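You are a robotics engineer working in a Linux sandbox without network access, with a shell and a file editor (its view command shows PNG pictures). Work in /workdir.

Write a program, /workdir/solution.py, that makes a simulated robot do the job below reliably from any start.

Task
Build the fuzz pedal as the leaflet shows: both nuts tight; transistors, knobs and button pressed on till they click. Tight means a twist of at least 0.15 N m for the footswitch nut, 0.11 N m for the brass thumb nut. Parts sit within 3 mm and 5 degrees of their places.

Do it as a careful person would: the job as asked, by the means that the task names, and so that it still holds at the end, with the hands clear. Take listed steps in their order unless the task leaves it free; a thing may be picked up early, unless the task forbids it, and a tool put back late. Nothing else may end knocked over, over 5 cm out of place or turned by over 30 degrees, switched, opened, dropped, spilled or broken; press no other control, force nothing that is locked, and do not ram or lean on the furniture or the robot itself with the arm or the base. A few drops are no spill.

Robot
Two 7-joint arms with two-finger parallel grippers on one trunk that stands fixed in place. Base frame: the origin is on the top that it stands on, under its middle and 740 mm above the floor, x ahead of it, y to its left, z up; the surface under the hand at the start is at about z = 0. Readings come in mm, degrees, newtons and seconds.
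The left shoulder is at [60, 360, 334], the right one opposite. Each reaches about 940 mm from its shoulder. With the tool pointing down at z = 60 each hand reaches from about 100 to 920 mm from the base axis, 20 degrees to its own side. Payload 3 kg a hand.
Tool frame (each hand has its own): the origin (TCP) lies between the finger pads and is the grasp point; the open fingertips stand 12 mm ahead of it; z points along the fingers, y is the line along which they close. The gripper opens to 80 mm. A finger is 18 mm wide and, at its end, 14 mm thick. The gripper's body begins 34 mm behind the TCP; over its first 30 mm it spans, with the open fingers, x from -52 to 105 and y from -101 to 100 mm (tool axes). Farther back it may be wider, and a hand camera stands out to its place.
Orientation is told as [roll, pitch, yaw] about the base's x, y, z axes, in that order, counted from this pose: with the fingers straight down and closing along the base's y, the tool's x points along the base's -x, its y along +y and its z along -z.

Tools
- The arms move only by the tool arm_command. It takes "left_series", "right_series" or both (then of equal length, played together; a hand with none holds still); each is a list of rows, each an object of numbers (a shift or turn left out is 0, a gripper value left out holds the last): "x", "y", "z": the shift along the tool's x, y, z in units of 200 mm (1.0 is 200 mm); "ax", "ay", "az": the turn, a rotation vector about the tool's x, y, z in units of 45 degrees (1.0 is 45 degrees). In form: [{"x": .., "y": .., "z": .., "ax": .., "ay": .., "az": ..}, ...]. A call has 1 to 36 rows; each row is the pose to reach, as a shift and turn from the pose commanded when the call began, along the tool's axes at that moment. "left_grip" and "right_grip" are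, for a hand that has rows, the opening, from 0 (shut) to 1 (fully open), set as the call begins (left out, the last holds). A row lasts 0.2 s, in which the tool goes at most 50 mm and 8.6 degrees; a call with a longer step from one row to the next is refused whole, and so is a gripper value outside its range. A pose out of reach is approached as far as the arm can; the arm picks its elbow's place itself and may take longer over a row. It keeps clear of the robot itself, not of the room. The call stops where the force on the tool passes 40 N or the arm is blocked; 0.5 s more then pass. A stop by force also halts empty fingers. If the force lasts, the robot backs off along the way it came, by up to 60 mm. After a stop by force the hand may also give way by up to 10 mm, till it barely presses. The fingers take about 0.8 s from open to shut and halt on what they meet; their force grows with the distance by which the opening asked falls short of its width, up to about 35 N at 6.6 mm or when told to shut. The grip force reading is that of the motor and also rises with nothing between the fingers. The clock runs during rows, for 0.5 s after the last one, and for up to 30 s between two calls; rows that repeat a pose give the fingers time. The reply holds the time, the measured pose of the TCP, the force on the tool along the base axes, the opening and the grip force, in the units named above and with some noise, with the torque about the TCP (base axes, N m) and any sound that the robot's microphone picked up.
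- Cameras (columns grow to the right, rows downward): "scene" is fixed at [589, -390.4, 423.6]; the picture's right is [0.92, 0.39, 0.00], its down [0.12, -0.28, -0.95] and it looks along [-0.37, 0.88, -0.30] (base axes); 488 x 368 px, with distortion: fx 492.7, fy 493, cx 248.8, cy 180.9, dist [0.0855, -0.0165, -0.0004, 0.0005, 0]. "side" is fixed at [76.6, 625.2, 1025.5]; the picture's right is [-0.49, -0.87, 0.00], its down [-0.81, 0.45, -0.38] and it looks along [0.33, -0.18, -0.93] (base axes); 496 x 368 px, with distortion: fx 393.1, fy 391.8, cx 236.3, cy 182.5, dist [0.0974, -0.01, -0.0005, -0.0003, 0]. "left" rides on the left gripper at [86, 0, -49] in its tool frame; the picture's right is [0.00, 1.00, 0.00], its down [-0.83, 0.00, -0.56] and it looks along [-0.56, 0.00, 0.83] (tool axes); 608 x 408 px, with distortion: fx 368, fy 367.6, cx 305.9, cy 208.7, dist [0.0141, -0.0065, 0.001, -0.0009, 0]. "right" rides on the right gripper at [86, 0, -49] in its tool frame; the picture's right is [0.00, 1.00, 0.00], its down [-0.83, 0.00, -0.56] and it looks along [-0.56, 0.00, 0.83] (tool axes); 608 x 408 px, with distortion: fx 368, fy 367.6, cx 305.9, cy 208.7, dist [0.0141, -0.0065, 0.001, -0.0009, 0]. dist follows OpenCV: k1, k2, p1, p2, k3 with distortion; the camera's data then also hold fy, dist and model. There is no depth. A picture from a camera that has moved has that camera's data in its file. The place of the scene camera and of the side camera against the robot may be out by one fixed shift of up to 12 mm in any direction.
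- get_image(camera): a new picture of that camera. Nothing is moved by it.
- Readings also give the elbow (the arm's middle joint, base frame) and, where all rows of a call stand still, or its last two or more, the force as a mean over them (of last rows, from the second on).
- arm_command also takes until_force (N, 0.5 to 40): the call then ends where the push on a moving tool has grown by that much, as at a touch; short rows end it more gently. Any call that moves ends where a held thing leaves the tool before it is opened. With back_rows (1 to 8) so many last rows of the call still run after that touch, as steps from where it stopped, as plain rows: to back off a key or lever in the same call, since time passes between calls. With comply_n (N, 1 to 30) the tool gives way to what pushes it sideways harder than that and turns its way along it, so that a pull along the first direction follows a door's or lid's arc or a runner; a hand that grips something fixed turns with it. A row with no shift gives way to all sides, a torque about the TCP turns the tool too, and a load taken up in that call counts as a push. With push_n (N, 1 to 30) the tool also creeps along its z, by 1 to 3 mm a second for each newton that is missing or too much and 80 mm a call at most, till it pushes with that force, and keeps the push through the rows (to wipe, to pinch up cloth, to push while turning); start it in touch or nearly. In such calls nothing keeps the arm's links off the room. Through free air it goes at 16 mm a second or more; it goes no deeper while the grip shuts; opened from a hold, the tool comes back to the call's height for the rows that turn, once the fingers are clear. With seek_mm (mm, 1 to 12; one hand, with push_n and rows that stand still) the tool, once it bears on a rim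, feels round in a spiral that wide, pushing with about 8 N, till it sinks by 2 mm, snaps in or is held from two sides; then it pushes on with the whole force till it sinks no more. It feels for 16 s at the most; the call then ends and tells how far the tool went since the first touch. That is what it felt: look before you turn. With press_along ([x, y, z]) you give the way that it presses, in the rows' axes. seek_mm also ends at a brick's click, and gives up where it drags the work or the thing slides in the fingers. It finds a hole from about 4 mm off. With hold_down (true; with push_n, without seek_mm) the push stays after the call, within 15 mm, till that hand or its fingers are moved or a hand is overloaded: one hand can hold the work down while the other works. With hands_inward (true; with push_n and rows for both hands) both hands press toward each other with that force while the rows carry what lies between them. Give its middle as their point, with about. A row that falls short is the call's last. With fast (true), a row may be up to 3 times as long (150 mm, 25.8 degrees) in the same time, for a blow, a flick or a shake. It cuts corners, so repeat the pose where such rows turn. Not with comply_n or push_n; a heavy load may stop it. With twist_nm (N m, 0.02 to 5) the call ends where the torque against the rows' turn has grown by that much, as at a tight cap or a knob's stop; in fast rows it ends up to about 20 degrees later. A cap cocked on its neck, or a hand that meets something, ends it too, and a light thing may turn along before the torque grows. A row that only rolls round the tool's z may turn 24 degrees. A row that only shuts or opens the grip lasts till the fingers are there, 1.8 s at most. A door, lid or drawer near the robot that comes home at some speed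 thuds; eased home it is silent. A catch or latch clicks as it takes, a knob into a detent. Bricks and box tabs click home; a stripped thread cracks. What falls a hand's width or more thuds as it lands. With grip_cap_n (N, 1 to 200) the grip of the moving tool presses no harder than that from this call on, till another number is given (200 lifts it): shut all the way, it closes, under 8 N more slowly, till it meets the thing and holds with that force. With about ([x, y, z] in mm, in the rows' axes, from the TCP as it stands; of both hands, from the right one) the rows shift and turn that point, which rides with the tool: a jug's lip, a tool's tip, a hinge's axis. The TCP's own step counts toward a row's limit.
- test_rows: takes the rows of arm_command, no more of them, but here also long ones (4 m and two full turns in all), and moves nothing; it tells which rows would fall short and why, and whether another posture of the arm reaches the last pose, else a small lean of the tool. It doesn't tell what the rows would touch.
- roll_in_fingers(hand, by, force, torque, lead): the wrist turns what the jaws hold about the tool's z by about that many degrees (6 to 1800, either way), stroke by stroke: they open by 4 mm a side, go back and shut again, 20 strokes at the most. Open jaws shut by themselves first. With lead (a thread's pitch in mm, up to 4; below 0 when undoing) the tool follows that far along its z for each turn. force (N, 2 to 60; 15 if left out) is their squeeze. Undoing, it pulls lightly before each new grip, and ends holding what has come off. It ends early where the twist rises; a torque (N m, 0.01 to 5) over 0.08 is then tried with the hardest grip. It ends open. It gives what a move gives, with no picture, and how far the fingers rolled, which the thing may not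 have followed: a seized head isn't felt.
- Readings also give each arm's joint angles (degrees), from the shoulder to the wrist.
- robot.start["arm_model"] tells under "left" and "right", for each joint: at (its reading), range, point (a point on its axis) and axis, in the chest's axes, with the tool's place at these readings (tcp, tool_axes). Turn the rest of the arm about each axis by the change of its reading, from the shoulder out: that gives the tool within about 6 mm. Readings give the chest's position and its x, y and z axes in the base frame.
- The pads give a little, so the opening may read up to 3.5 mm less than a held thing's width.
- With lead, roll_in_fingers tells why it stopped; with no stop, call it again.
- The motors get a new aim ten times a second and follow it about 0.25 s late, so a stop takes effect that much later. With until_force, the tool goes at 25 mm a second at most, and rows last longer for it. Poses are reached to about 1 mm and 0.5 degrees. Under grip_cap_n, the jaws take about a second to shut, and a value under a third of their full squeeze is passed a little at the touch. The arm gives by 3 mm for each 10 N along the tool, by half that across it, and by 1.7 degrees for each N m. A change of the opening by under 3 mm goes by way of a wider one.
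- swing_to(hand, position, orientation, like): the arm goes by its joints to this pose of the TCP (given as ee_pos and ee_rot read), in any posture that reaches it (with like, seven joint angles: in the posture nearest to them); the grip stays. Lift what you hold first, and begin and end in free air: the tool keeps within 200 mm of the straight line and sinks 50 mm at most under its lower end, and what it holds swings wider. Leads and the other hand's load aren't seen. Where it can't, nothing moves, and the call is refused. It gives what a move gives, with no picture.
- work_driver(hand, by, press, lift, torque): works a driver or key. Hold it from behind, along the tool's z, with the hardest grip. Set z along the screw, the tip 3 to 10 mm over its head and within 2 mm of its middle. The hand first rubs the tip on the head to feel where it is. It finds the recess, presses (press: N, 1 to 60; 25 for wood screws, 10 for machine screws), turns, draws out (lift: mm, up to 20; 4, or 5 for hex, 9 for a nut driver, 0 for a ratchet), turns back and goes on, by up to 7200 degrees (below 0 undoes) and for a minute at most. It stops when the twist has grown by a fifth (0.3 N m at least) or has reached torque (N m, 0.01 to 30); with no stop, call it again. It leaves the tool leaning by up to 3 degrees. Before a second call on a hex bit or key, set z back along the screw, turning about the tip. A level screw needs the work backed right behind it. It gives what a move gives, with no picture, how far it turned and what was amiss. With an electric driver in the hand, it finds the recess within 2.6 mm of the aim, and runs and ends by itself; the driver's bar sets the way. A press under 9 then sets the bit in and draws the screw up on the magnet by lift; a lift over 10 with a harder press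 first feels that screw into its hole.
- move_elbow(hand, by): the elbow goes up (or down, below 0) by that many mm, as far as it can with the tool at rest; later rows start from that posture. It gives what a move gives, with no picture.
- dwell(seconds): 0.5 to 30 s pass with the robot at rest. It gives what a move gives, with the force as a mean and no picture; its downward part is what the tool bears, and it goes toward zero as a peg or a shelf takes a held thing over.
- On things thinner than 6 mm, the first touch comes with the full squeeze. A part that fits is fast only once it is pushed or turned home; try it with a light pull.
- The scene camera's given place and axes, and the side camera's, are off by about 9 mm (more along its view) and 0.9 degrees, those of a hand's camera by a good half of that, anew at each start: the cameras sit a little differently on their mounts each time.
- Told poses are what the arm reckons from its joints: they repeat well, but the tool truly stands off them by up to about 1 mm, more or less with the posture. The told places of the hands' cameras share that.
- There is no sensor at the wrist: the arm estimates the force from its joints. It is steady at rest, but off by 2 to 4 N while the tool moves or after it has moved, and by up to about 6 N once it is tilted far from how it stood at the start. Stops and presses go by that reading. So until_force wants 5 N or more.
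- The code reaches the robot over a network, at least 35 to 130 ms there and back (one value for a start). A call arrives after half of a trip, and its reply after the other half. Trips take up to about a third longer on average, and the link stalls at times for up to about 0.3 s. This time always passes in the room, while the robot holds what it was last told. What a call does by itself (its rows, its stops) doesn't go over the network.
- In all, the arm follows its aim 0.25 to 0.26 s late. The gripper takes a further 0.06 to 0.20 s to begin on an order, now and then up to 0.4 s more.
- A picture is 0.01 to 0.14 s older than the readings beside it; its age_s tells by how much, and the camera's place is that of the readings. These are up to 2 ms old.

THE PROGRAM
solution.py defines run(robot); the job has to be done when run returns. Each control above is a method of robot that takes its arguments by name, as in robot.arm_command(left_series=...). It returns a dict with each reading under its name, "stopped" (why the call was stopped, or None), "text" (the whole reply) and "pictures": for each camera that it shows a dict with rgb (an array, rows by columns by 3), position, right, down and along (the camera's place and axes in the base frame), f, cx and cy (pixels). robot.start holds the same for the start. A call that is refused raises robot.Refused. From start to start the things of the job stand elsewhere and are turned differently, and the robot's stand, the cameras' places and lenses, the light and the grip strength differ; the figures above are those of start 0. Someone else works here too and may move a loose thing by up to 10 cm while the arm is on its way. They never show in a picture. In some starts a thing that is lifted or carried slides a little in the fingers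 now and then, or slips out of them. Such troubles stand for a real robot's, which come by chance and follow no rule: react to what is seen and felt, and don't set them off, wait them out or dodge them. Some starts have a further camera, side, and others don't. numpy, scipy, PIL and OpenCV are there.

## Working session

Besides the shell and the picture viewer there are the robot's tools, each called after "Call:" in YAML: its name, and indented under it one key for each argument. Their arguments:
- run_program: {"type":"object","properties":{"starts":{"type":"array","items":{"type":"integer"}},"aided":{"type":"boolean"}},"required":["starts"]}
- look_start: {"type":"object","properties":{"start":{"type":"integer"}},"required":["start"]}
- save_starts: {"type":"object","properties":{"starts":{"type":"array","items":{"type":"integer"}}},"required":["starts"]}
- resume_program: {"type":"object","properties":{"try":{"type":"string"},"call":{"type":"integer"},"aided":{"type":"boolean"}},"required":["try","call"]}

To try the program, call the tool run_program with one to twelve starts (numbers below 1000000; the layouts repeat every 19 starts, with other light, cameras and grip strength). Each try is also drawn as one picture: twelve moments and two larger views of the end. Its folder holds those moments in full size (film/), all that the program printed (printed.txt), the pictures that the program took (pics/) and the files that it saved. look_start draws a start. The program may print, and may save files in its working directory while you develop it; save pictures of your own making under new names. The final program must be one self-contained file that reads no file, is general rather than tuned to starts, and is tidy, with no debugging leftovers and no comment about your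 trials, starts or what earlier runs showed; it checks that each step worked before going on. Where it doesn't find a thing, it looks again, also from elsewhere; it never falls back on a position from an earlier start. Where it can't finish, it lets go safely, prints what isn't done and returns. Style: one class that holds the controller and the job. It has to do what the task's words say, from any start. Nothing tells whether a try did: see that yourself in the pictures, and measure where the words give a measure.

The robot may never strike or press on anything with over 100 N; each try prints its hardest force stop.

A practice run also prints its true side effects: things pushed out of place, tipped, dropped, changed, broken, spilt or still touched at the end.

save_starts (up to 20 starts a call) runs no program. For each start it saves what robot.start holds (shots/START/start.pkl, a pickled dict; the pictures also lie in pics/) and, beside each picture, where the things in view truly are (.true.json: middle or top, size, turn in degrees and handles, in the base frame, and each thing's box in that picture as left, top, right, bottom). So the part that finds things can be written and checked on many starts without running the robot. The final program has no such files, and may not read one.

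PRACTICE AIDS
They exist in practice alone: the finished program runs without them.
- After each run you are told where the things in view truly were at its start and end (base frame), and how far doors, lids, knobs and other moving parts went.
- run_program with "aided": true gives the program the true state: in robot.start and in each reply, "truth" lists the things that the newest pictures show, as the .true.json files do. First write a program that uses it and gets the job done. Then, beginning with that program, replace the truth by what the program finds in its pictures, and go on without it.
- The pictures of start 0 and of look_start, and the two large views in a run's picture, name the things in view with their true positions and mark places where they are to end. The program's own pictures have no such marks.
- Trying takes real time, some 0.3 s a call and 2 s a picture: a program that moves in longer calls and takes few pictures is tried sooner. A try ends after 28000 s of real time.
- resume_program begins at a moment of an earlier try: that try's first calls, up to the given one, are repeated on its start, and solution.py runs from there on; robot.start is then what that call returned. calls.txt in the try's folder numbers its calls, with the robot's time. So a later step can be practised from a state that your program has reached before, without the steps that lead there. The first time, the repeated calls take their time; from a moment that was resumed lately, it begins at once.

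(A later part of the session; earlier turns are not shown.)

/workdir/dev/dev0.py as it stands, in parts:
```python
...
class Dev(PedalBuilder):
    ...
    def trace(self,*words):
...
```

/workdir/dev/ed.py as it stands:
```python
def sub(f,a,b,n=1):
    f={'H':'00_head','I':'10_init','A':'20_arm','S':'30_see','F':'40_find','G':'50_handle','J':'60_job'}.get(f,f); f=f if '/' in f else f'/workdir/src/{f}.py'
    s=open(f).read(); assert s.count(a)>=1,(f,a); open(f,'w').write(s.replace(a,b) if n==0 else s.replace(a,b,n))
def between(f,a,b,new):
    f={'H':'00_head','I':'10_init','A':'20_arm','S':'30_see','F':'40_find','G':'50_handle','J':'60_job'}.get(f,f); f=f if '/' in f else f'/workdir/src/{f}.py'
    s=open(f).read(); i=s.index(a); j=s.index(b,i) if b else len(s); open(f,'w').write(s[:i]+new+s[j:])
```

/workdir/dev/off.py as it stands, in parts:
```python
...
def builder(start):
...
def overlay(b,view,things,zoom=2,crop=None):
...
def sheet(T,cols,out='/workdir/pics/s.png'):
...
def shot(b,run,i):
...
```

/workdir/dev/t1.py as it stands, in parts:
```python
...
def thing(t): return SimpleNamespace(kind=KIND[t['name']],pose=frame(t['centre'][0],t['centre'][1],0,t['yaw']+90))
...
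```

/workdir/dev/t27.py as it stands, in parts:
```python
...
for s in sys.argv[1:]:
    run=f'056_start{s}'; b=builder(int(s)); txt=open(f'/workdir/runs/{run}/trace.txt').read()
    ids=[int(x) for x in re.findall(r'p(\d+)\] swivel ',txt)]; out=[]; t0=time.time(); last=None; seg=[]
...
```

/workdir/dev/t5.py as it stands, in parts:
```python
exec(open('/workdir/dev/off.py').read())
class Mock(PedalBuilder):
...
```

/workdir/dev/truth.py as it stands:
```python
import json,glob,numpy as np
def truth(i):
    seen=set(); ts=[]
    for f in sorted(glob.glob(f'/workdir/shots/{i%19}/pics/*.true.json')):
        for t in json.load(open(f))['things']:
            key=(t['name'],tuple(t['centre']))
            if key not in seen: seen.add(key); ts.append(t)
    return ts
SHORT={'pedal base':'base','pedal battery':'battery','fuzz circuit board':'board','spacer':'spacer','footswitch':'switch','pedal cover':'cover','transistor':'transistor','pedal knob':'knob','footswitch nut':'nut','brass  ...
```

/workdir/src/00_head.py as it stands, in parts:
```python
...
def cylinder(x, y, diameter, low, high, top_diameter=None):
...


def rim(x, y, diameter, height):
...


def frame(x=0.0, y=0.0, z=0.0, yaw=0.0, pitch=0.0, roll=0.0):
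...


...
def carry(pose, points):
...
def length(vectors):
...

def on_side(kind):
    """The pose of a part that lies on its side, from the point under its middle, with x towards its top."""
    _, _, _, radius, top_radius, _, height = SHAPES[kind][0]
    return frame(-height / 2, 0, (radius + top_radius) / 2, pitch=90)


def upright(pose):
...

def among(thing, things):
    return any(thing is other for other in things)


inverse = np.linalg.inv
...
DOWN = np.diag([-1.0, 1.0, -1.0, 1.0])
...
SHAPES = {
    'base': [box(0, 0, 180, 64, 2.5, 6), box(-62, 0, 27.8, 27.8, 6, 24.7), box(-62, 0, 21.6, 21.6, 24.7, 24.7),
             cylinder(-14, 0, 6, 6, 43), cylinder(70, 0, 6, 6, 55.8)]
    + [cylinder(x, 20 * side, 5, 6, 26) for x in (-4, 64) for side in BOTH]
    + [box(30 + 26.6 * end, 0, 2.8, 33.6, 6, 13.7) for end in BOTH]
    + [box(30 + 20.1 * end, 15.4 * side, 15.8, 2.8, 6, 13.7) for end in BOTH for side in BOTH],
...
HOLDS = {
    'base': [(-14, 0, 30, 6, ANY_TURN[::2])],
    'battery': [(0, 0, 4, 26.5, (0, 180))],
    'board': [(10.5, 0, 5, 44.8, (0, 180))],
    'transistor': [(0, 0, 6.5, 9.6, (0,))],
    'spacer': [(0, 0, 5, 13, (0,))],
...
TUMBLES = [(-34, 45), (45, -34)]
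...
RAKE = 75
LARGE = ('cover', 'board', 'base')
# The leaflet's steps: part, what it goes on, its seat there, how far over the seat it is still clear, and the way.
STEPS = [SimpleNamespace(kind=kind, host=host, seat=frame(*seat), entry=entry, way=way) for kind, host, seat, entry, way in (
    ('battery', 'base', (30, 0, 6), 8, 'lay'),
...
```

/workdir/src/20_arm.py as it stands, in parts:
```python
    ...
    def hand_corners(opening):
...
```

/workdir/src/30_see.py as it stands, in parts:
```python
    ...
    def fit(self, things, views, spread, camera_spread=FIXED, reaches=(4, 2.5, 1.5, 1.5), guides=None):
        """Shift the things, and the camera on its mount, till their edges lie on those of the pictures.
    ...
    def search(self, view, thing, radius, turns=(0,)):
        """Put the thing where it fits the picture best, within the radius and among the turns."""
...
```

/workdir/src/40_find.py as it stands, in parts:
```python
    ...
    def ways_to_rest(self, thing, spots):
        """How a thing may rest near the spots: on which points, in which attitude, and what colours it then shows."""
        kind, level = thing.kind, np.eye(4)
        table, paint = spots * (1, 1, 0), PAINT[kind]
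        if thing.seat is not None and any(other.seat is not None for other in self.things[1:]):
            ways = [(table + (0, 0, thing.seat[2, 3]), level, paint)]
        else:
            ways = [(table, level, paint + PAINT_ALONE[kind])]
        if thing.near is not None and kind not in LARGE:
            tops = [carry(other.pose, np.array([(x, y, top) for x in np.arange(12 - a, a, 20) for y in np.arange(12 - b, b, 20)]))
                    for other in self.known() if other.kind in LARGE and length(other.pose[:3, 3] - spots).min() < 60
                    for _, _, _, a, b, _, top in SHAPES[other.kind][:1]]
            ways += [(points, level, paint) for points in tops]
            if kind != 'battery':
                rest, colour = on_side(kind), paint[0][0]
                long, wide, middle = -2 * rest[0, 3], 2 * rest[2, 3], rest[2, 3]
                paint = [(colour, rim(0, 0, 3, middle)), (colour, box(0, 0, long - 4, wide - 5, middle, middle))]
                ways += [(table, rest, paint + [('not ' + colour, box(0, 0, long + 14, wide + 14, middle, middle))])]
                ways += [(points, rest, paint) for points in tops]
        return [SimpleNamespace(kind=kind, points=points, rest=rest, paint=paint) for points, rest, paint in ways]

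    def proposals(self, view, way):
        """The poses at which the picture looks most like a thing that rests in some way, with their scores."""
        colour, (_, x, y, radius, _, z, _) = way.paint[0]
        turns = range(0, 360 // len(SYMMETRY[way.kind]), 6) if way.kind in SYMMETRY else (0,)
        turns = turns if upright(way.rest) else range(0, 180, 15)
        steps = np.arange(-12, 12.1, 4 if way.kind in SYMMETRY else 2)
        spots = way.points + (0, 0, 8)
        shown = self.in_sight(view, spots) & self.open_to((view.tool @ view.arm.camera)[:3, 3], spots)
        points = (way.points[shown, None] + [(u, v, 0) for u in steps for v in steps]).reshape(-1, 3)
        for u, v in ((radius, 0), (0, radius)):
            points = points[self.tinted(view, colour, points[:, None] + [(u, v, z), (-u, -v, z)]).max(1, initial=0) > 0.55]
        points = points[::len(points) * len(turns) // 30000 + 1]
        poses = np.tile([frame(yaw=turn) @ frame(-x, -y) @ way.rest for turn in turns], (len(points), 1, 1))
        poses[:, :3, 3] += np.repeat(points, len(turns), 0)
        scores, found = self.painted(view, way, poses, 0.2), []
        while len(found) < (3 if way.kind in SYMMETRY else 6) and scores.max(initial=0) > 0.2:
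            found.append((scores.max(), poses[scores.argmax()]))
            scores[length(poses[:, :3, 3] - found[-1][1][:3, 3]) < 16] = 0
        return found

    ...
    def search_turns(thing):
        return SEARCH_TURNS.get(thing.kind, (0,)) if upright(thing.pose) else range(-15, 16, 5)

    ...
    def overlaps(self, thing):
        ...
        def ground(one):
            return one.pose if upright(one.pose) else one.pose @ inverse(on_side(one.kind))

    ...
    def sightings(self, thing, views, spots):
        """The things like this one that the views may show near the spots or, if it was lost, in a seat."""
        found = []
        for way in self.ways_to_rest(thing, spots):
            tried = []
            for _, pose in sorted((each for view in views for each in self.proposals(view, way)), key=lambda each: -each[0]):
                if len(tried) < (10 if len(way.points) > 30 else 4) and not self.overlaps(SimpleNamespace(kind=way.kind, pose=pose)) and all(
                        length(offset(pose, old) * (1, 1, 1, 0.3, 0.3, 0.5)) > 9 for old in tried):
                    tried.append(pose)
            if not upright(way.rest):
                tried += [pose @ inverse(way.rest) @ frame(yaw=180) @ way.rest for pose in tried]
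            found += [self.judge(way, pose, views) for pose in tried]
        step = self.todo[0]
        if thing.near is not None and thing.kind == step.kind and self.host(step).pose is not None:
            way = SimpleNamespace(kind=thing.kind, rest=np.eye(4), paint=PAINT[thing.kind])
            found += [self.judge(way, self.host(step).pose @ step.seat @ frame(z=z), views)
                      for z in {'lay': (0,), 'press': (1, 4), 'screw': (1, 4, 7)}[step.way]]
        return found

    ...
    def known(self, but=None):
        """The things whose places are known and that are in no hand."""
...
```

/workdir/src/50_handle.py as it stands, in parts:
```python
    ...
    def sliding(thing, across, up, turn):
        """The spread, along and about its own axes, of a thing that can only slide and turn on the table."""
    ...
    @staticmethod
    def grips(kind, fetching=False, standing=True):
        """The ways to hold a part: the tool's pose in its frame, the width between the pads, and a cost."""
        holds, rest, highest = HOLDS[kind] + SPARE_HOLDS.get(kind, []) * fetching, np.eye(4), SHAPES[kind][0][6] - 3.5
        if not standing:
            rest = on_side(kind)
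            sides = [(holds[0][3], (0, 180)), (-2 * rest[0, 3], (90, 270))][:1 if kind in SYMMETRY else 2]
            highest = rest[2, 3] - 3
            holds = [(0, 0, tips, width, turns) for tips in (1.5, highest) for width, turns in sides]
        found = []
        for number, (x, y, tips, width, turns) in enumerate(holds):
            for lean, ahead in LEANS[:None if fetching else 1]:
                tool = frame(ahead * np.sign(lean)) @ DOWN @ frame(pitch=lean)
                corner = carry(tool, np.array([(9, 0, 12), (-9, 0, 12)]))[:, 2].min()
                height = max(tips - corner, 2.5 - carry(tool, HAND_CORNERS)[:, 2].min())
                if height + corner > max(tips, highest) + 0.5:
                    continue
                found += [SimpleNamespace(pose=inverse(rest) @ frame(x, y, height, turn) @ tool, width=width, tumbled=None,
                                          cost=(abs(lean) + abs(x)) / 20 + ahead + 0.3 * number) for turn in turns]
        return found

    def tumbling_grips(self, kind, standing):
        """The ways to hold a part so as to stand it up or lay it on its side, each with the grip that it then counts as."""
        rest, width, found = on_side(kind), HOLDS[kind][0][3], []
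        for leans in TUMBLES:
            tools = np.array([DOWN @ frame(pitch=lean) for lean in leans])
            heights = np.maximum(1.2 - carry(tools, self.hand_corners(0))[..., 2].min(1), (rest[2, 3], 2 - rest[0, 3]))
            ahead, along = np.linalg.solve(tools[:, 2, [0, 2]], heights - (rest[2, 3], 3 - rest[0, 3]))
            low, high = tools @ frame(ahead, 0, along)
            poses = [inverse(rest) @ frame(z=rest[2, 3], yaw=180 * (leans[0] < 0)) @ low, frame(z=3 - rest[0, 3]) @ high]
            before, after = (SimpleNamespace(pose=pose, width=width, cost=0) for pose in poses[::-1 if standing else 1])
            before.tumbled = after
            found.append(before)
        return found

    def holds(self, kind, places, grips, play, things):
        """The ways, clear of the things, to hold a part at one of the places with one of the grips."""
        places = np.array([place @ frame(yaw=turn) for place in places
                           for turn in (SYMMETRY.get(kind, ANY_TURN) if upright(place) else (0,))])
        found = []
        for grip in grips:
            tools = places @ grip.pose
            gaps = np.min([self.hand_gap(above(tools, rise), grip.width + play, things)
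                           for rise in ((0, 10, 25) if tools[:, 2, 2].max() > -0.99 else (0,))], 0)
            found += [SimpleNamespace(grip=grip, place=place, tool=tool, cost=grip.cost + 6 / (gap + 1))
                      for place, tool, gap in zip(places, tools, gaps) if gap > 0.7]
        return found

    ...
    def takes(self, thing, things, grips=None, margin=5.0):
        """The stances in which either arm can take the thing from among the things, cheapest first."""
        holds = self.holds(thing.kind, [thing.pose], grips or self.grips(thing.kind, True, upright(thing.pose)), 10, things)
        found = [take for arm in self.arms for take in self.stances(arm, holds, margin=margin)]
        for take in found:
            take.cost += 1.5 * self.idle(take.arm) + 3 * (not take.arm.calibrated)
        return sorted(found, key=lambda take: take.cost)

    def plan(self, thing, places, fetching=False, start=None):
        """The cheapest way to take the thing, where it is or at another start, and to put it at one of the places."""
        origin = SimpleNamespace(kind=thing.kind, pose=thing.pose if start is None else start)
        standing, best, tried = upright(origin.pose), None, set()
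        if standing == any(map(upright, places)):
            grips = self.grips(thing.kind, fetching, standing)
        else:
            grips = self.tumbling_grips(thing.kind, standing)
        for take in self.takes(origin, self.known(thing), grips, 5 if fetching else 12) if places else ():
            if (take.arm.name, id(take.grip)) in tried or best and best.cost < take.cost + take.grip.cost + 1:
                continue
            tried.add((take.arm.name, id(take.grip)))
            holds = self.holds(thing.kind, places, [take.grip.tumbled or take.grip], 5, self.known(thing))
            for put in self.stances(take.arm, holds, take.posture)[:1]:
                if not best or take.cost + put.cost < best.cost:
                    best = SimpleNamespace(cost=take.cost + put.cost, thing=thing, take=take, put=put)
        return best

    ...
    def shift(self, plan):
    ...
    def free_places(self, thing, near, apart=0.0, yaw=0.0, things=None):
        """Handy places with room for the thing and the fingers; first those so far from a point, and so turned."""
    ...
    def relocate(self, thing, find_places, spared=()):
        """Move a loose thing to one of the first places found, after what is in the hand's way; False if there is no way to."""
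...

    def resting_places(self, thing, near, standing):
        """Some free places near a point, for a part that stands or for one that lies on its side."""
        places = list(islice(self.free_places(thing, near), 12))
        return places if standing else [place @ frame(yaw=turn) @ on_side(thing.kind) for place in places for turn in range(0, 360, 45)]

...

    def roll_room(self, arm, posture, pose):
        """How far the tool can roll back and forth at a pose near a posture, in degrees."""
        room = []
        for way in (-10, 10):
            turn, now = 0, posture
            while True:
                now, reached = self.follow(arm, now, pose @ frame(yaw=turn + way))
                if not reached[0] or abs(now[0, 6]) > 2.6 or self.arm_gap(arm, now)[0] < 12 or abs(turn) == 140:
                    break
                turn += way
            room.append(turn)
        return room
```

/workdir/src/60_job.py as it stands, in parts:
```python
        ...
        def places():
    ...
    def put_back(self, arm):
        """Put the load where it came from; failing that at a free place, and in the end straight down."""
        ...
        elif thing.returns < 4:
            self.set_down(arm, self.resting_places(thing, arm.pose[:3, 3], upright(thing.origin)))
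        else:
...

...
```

View /workdir/pics/s.png

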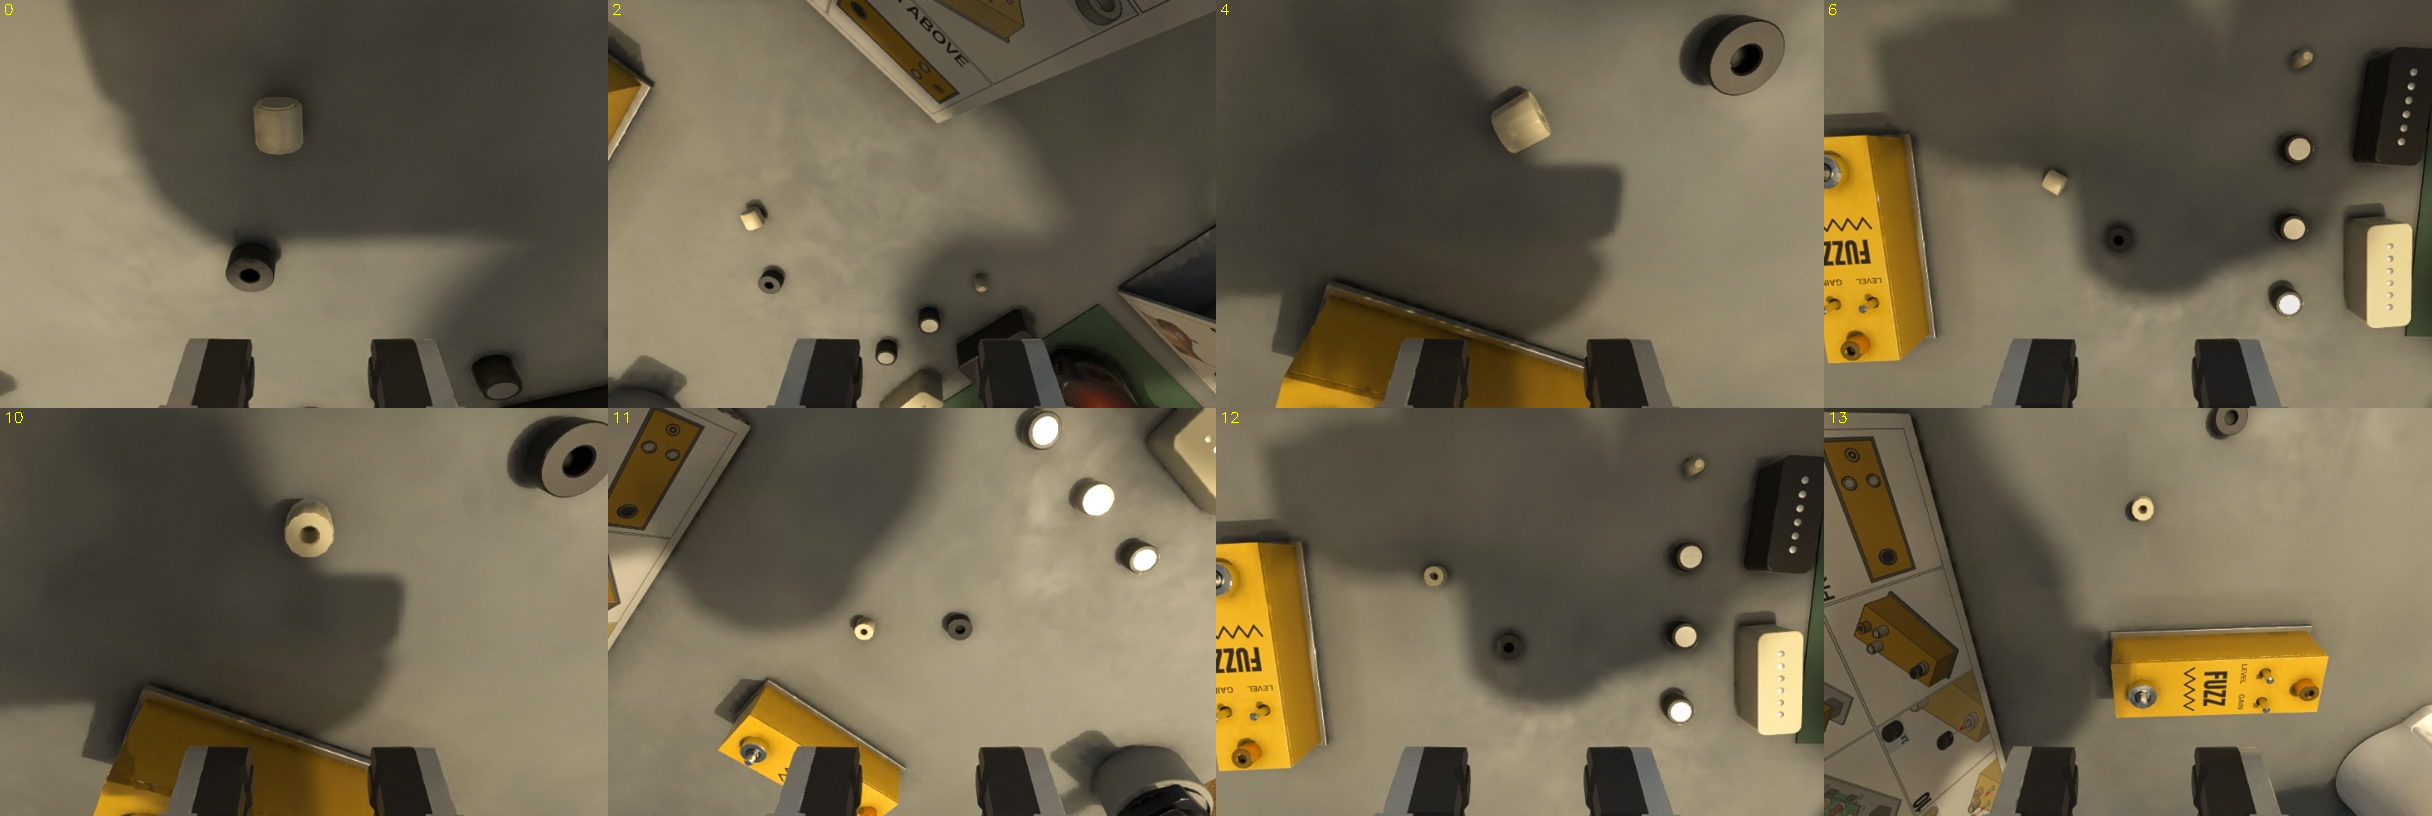

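```bash
cd /workdir && cp -r src src_v6 && cat > dev/p60.py <<'EOF'
exec(open('/workdir/dev/ed.py').read())
between('H','def on_side','def among','''def attitude(pose):
    """1 for a part that stands, 0 for one that lies on its side, -1 for one that stands on its head."""
    return int(round(pose[2, 2]))


def resting(kind, up):
    """A part's pose in some attitude, from the point under its middle; one that lies has its top towards x."""
    _, _, _, radius, _, _, height = SHAPES[kind][0]
    return {1: np.eye(4), 0: frame(-height / 2, 0, radius, pitch=90), -1: frame(z=height, roll=180)}[up]


''')
sub('F',"rest, colour = on_side(kind), paint[0][0]","rest, colour = resting(kind, 0), paint[0][0]")
sub('F',"turns = turns if upright(way.rest) else","turns = turns if attitude(way.rest) else")
sub('F',"(0,)) if upright(thing.pose) else range(-15","(0,)) if attitude(thing.pose) else range(-15")
sub('F',"return one.pose if upright(one.pose) else one.pose @ inverse(on_side(one.kind))","return one.pose @ inverse(resting(one.kind, attitude(one.pose)))")
sub('F',"if not upright(way.rest):","if not attitude(way.rest):")
sub('F',"upright(thing.pose))","attitude(thing.pose))")
sub('G',"def grips(kind, fetching=False, standing=True):","def grips(kind, fetching=False, up=1):")
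sub('G',"* fetching, np.eye(4), SHAPES[kind][0][6] - 3.5\n        if not standing:\n            rest = on_side(kind)\n","* fetching, resting(kind, up), SHAPES[kind][0][6] - 3.5\n        if not up:\n")
between('G','    def tumbling_grips','    def holds','''    def tumbling_grips(self, kind, up):
        """The ways to hold a part so as to tip it from its head to its side, or from there to its foot.

        Each comes with the grip that it counts as once the part is tipped.
        """
        rest, width, found = resting(kind, 0), HOLDS[kind][0][3], []
        for leans in TUMBLES:
            tools = np.array([DOWN @ frame(pitch=lean) for lean in leans])
            heights = np.maximum(1.2 - carry(tools, self.hand_corners(0))[..., 2].min(1), (rest[2, 3], 2 - rest[0, 3]))
            ahead, along = np.linalg.solve(tools[:, 2, [0, 2]], heights - (rest[2, 3], 3 - rest[0, 3]))
            low, high = tools @ frame(ahead, 0, along)
            poses = [inverse(rest) @ frame(z=rest[2, 3], yaw=180 * (leans[0] < 0)) @ low, frame(z=3 - rest[0, 3]) @ high]
            if up < 0:
                poses = resting(kind, -1) @ poses[::-1]
            after = SimpleNamespace(pose=poses[1], width=width, cost=0)
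            found.append(SimpleNamespace(pose=poses[0], width=width, cost=0, tumbled=after))
        return found

''')
sub('G',"ANY_TURN) if upright(place) else (0,))","ANY_TURN) if attitude(place) else (0,))")
sub('G',"True, upright(thing.pose))","True, attitude(thing.pose))")
sub('G','''        standing, best, tried = upright(origin.pose), None, set()
        if standing == any(map(upright, places)):
            grips = self.grips(thing.kind, fetching, standing)
        else:
            grips = self.tumbling_grips(thing.kind, standing)
        for take in self.takes(origin, self.known(thing), grips, 5 if fetching else 12) if places else ():
''','''        up, best, tried = attitude(origin.pose), None, set()
        if not places:
            return None
        grips = self.grips(thing.kind, fetching, up) if attitude(places[0]) == up else self.tumbling_grips(thing.kind, up)
        for take in self.takes(origin, self.known(thing), grips, 5 if fetching else 12):
''')
between('G','    def resting_places','    def roll_room','''    def resting_places(self, thing, near, up):
        """Some free places near a point, for a part in some attitude."""
        return [place @ frame(yaw=turn) @ resting(thing.kind, up) for place in islice(self.free_places(thing, near), 12)
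                for turn in range(0, 360, 360 if up else 45)]

    def tumble(self, thing):
        """Tip a part a quarter turn towards standing; it is first moved if the leaning hand has too little room."""
        up = attitude(thing.pose)

        def way(start):
            plan = self.plan(thing, self.resting_places(thing, start[:3, 3], up + 1)[:24 if up else 4], start=start)
            return plan if plan and plan.cost < 9 + 4 * self.whim else None

        if not way(thing.pose):
            self.relocate(thing, lambda: filter(way, self.resting_places(thing, thing.pose[:3, 3], up)))
        plan = way(thing.pose)
        if not plan:
            raise RuntimeError(f'there is no room to turn the {thing.kind} over')
        self.shift(plan)

    def set_right(self, thing):
        """Stand a dropped part up; if it has twice failed to fit, it is taken to stand on its head."""
        if thing.near is not None and thing.misfits > 1 and attitude(thing.pose) > 0 and thing.kind not in BLIND_HOLES:
            thing.pose, thing.misfits = thing.pose @ resting(thing.kind, -1), 0
        while attitude(thing.pose) < 1:
            self.tumble(thing)

''')
sub('J',"upright(thing.origin)","attitude(thing.origin)")
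sub('H',"LARGE = ('cover', 'board', 'base')\n","LARGE = ('cover', 'board', 'base')\nBLIND_HOLES = ('knob', 'button')\n")
EOF
python dev/p60.py && grep -n "upright\|on_side" src/*.py
cat > dev/t30.py <<'EOF'
exec(open('/workdir/dev/off.py').read())
# close views of knobs/buttons with the model drawn at the true pose after a sliding fit
T=[]
def zoomed(b,v,th,z=6,s=300): return overlay(b,v,[th],z,(s,s))
cases=[]
for run in ('056_start134','056_start136','056_start137','056_start139','056_start140','056_start141'):
    b=builder(int(run.split('start')[1])); tr=open(f'/workdir/runs/{run}/trace.txt').read().split('\n')
    for kind in ('knob','button'):
        l=[x for x in tr if f'locate {kind}' in x]
        for x in l[:2]: cases.append((run,int(x.split(' p')[1].split(']')[0]),kind))
print(cases)
for run,i,kind in cases[:24]:
    b=builder(int(run.split('start')[1])); v=shot(b,run,i)
    th=min([t for t in b.things if t.kind==kind and t.seat is None],key=lambda t:length(t.pose[:2,3]-v.tool[:2,3]))
    sh=b.fit([th],[v],b.sliding(th,3,.01,3),reaches=(5,3,2,1.5,1.5)); im=zoomed(b,v,th,4); cv2.putText(im,f'{sh[0]:.2f} {sh[1]}',(3,14),0,.5,(0,255,255)); T.append(im)
sheet(T,6)
EOF
python dev/t30.py
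```

```text
src/00_head.py:61:    """The pose turned about an upright axis through a point."""
src/50_handle.py:72:        """Measure a thing again that may have turned about an upright axis; gives the share of its edges found."""
src/60_job.py:94:        """By how much the cover has turned about an upright axis, told from what is yellow in the picture."""
[('056_start134', 30, 'knob'), ('056_start134', 31, 'knob'), ('056_start134', 204, 'button'), ('056_start134', 205, 'button'), ('056_start136', 192, 'knob'), ('056_start136', 193, 'knob'), ('056_start136', 29, 'button'), ('056_start136', 30, 'button'), ('056_start137', 159, 'knob'), ('056_start137', 160, 'knob'), ('056_start137', 169, 'button'), ('056_start137', 170, 'button'), ('056_start140', 202, 'knob'), ('056_start140', 203, 'knob'), ('056_start140', 215, 'button'), ('056_start140', 216, 'button'), ('056_start141', 189, 'knob'), ('056_start141', 190, 'knob'), ('056_start141', 202, 'button'), ('056_start141', 203, 'button')]
```

View /workdir/pics/s.png

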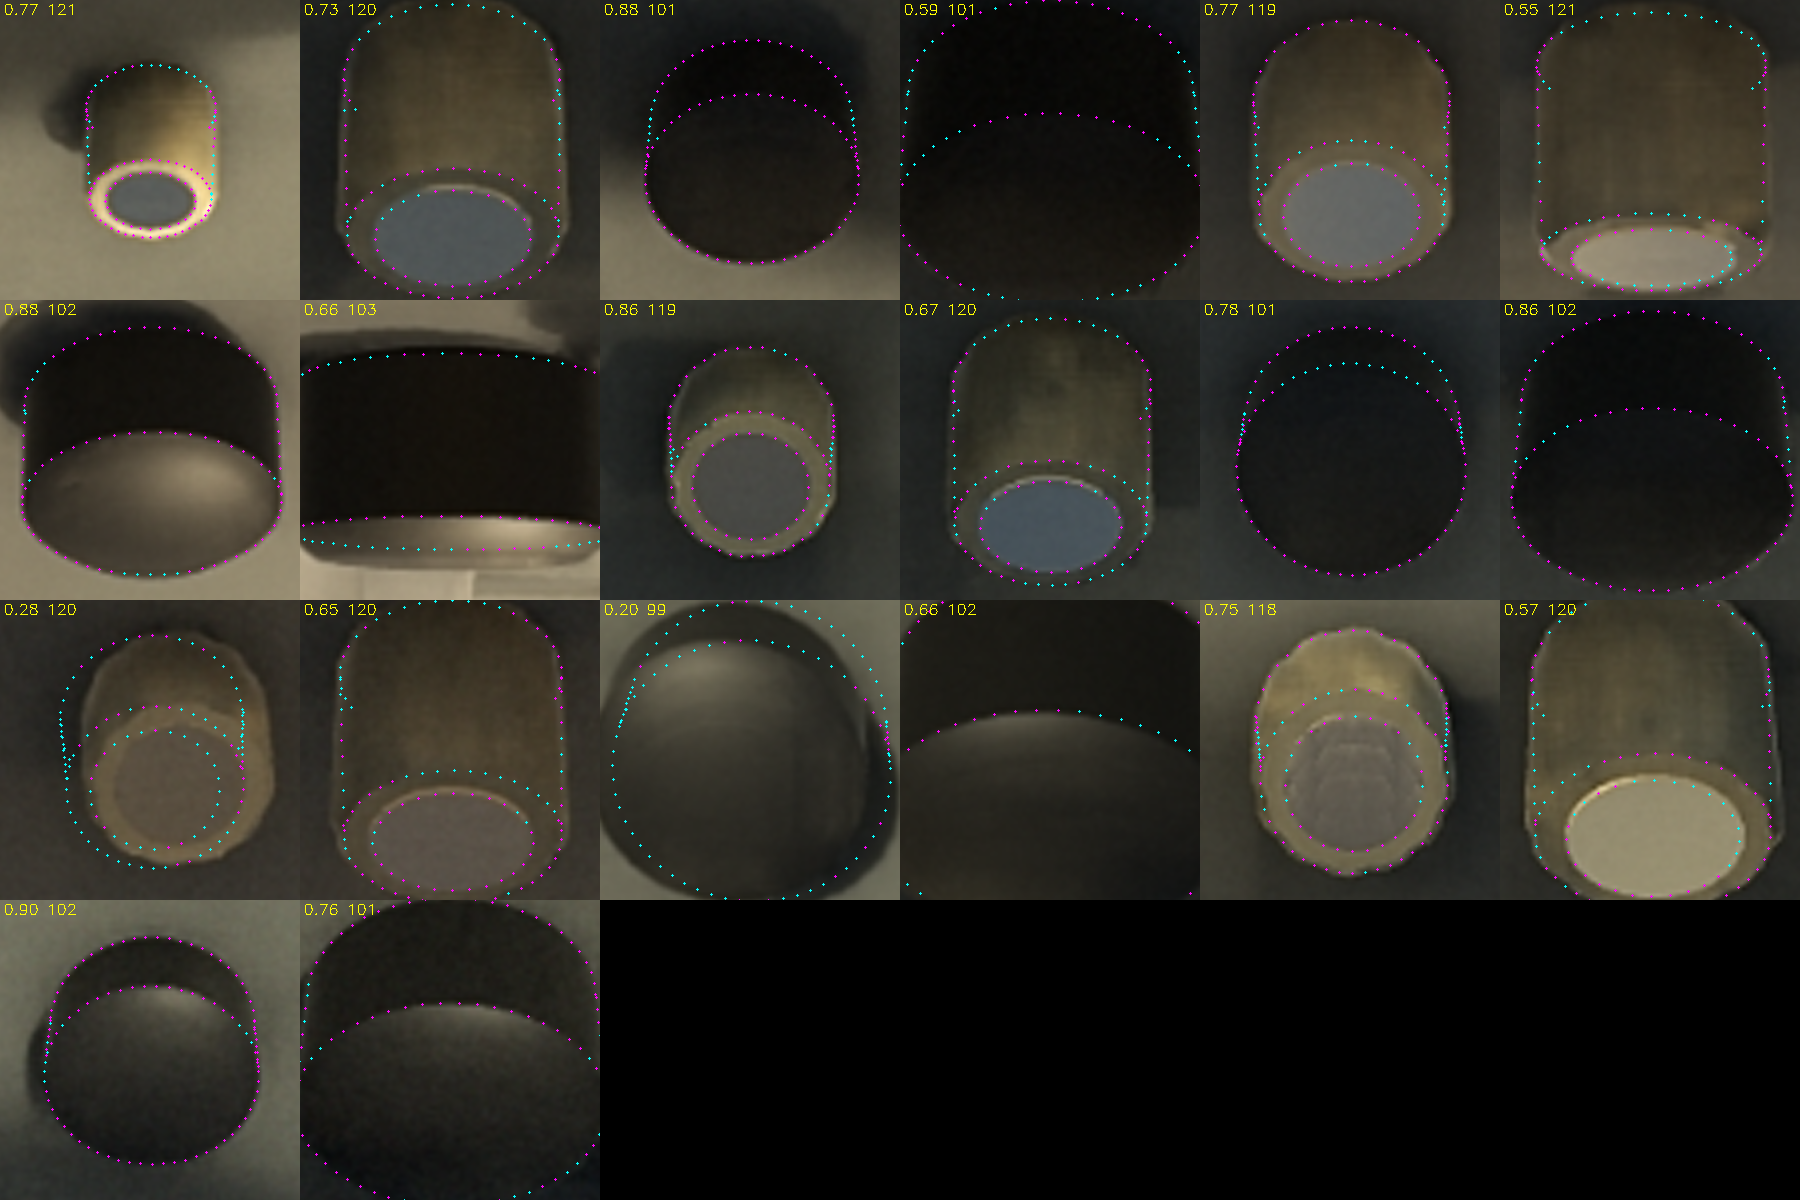

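```bash
cd /workdir && cat > dev/t31.py <<'EOF'
exec(open('/workdir/dev/off.py').read())
cases=[]
for run in ('056_start134','056_start135','056_start136','056_start137','056_start140','056_start141','056_start138','056_start139'):
    tr=open(f'/workdir/runs/{run}/trace.txt').read().split('\n')
    l=[x for x in tr if 'locate knob' in x]
    for x in l[:4]: cases.append((run,int(x.split(' p')[1].split(']')[0])))
V=[]
for run,i in cases:
    b=builder(int(run.split('start')[1])); v=shot(b,run,i)
    th=min([t for t in b.things if t.kind=='knob' and t.seat is None],key=lambda t:length(t.pose[:2,3]-v.tool[:2,3]))
    b.search(v,th,8); b.fit([th],[v],b.sliding(th,3,.01,3),reaches=(5,3,2,1.5,1.5)); V.append((b,v,th,th.pose))
def score(p):
    d,dt,h,dd,hd=p
    SHAPES['knob']=[cylinder(0,0,d,0,h,dt),rim(0,0,dd,hd)]; r=[]
    for b,v,th,pose in V:
        th.pose=pose; r.append(b.fit([th],[v],b.sliding(th,3,.3,3),reaches=(3,1.5,1.5))[0])
    return np.mean(r),np.min(r)
p=np.array([17,15,14,11,14.3]); best=score(p); print(best)
for it in range(3):
    for k in range(5):
        for s in (-.8,-.4,-.2,.2,.4,.8):
            q=p.copy(); q[k]+=s
            if q[4]<=q[2]: continue
            r=score(q)
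            if r[0]>best[0]: best,p=r,q
    print(p,best)
for q in ([16.6,16.6,13.4,11,14.4],[16.6,16.2,13.6,11,14.4],[16.6,16,14,11,14.4]): print(q,score(q))
EOF
python dev/t31.py
```

```text
(np.float32(0.6823446), np.float32(0.43786818))
[17.6 14.8 14.  11.2 14.3] (np.float32(0.7186896), np.float32(0.4719667))
[17.4 15.  14.2 11.4 14.3] (np.float32(0.7324037), np.float32(0.4399682))
[17.2 15.  14.2 11.4 14.3] (np.float32(0.7349639), np.float32(0.41142404))
[16.6, 16.6, 13.4, 11, 14.4] (np.float32(0.6755181), np.float32(0.39334598))
[16.6, 16.2, 13.6, 11, 14.4] (np.float32(0.66542244), np.float32(0.43873093))
[16.6, 16, 14, 11, 14.4] (np.float32(0.63655376), np.float32(0.46495545))
```

```bash
cd /workdir && cat > dev/t32.py <<'EOF'
exec(open('/workdir/dev/t31.py').read().split('def score')[0])
def score(sh):
    SHAPES['knob']=sh; r=[]
    for b,v,th,pose in V:
        th.pose=pose; r.append(b.fit([th],[v],b.sliding(th,3,.3,3),reaches=(3,1.5,1.5))[0])
    return np.round([np.mean(r),np.min(r)],2)
def odd(sh):
    SHAPES['knob']=sh; out=[]
    for run,i in [('062',0),('062',4),('062',5),('062',10),('061',75),('061',76)]:
        b=builder(136); v=shot(b,run,i); b.arms[0].load=b.arms[1].load=None
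        t=[t for t in v.truth if t['name']=='pedal knob' and t['tilt']>45 and t['centre'][2]<12]
        if not t: continue
        t=t[0]; up=0 if t['tilt']<135 else -1; res=[]
        b.things=[]
        for yaw in (range(0,360,15) if up==0 else (0,)):
            th=SimpleNamespace(kind='knob',pose=frame(*t['centre'][:2],0,yaw)@resting('knob',up)); b.search(v,th,3)
            s,c=b.fit([th],[v],b.sliding(th,3,.5,3),reaches=(5,3,2,1.5,1.5)); res.append((s,c,th.pose))
        s,c,pose=max(res,key=lambda r:r[0]); th.pose=pose@resting('knob',-1); s2,c2=b.fit([th],[v],b.sliding(th,3,.5,3),reaches=(5,3,2,1.5,1.5))
        out.append(f'{run}/{i} up{up} {s:.2f}x{c} flip {s2:.2f}x{c2}'); th.pose=pose; T.append(overlay(b,v,[th],3,(300,300)))
    return out
T=[]
for sh in ([cylinder(0,0,17,0,14,15),rim(0,0,11,14.3),rim(0,0,6.5,-.1)],[cylinder(0,0,17.2,0,14.2,15),rim(0,0,11.3,14.3),rim(0,0,6.5,-.1)],[cylinder(0,0,17,0,13.2),rim(0,0,15,14.2),rim(0,0,11.3,14.3),rim(0,0,6.5,-.1)],[cylinder(0,0,17,0,13.7,16.5),rim(0,0,11.3,14.3),rim(0,0,6.5,-.1)]):
    print(score(sh),*odd(sh),sep='\n   ')
sheet(T,len(T)//4)
EOF
python dev/t32.py
```

```text
[0.68 0.44]
   062/0 up0 0.67x120 flip 0.31x105
   062/4 up0 0.61x120 flip 0.50x105
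   062/5 up0 0.83x121 flip 0.69x105
   062/10 up-1 0.60x103 flip 0.27x119
   061/76 up0 0.36x103 flip 0.33x119
[0.73 0.41]
   062/0 up0 0.65x125 flip 0.43x108
   062/4 up0 0.54x125 flip 0.42x108
   062/5 up0 0.84x126 flip 0.72x109
   062/10 up-1 0.58x106 flip 0.32x124
   061/76 up0 0.44x107 flip 0.31x124
[0.67 0.45]
   062/0 up0 0.56x119 flip 0.59x156
   062/4 up0 0.51x155 flip 0.43x135
   062/5 up0 0.80x156 flip 0.79x136
   062/10 up-1 0.57x103 flip 0.43x154
   061/76 up0 0.44x114 flip 0.32x154
[0.68 0.49]
   062/0 up0 0.56x118 flip 0.47x105
   062/4 up0 0.60x118 flip 0.56x107
   062/5 up0 0.79x119 flip 0.74x109
   062/10 up-1 0.61x103 flip 0.56x117
   061/76 up0 0.42x103 flip 0.34x117
```

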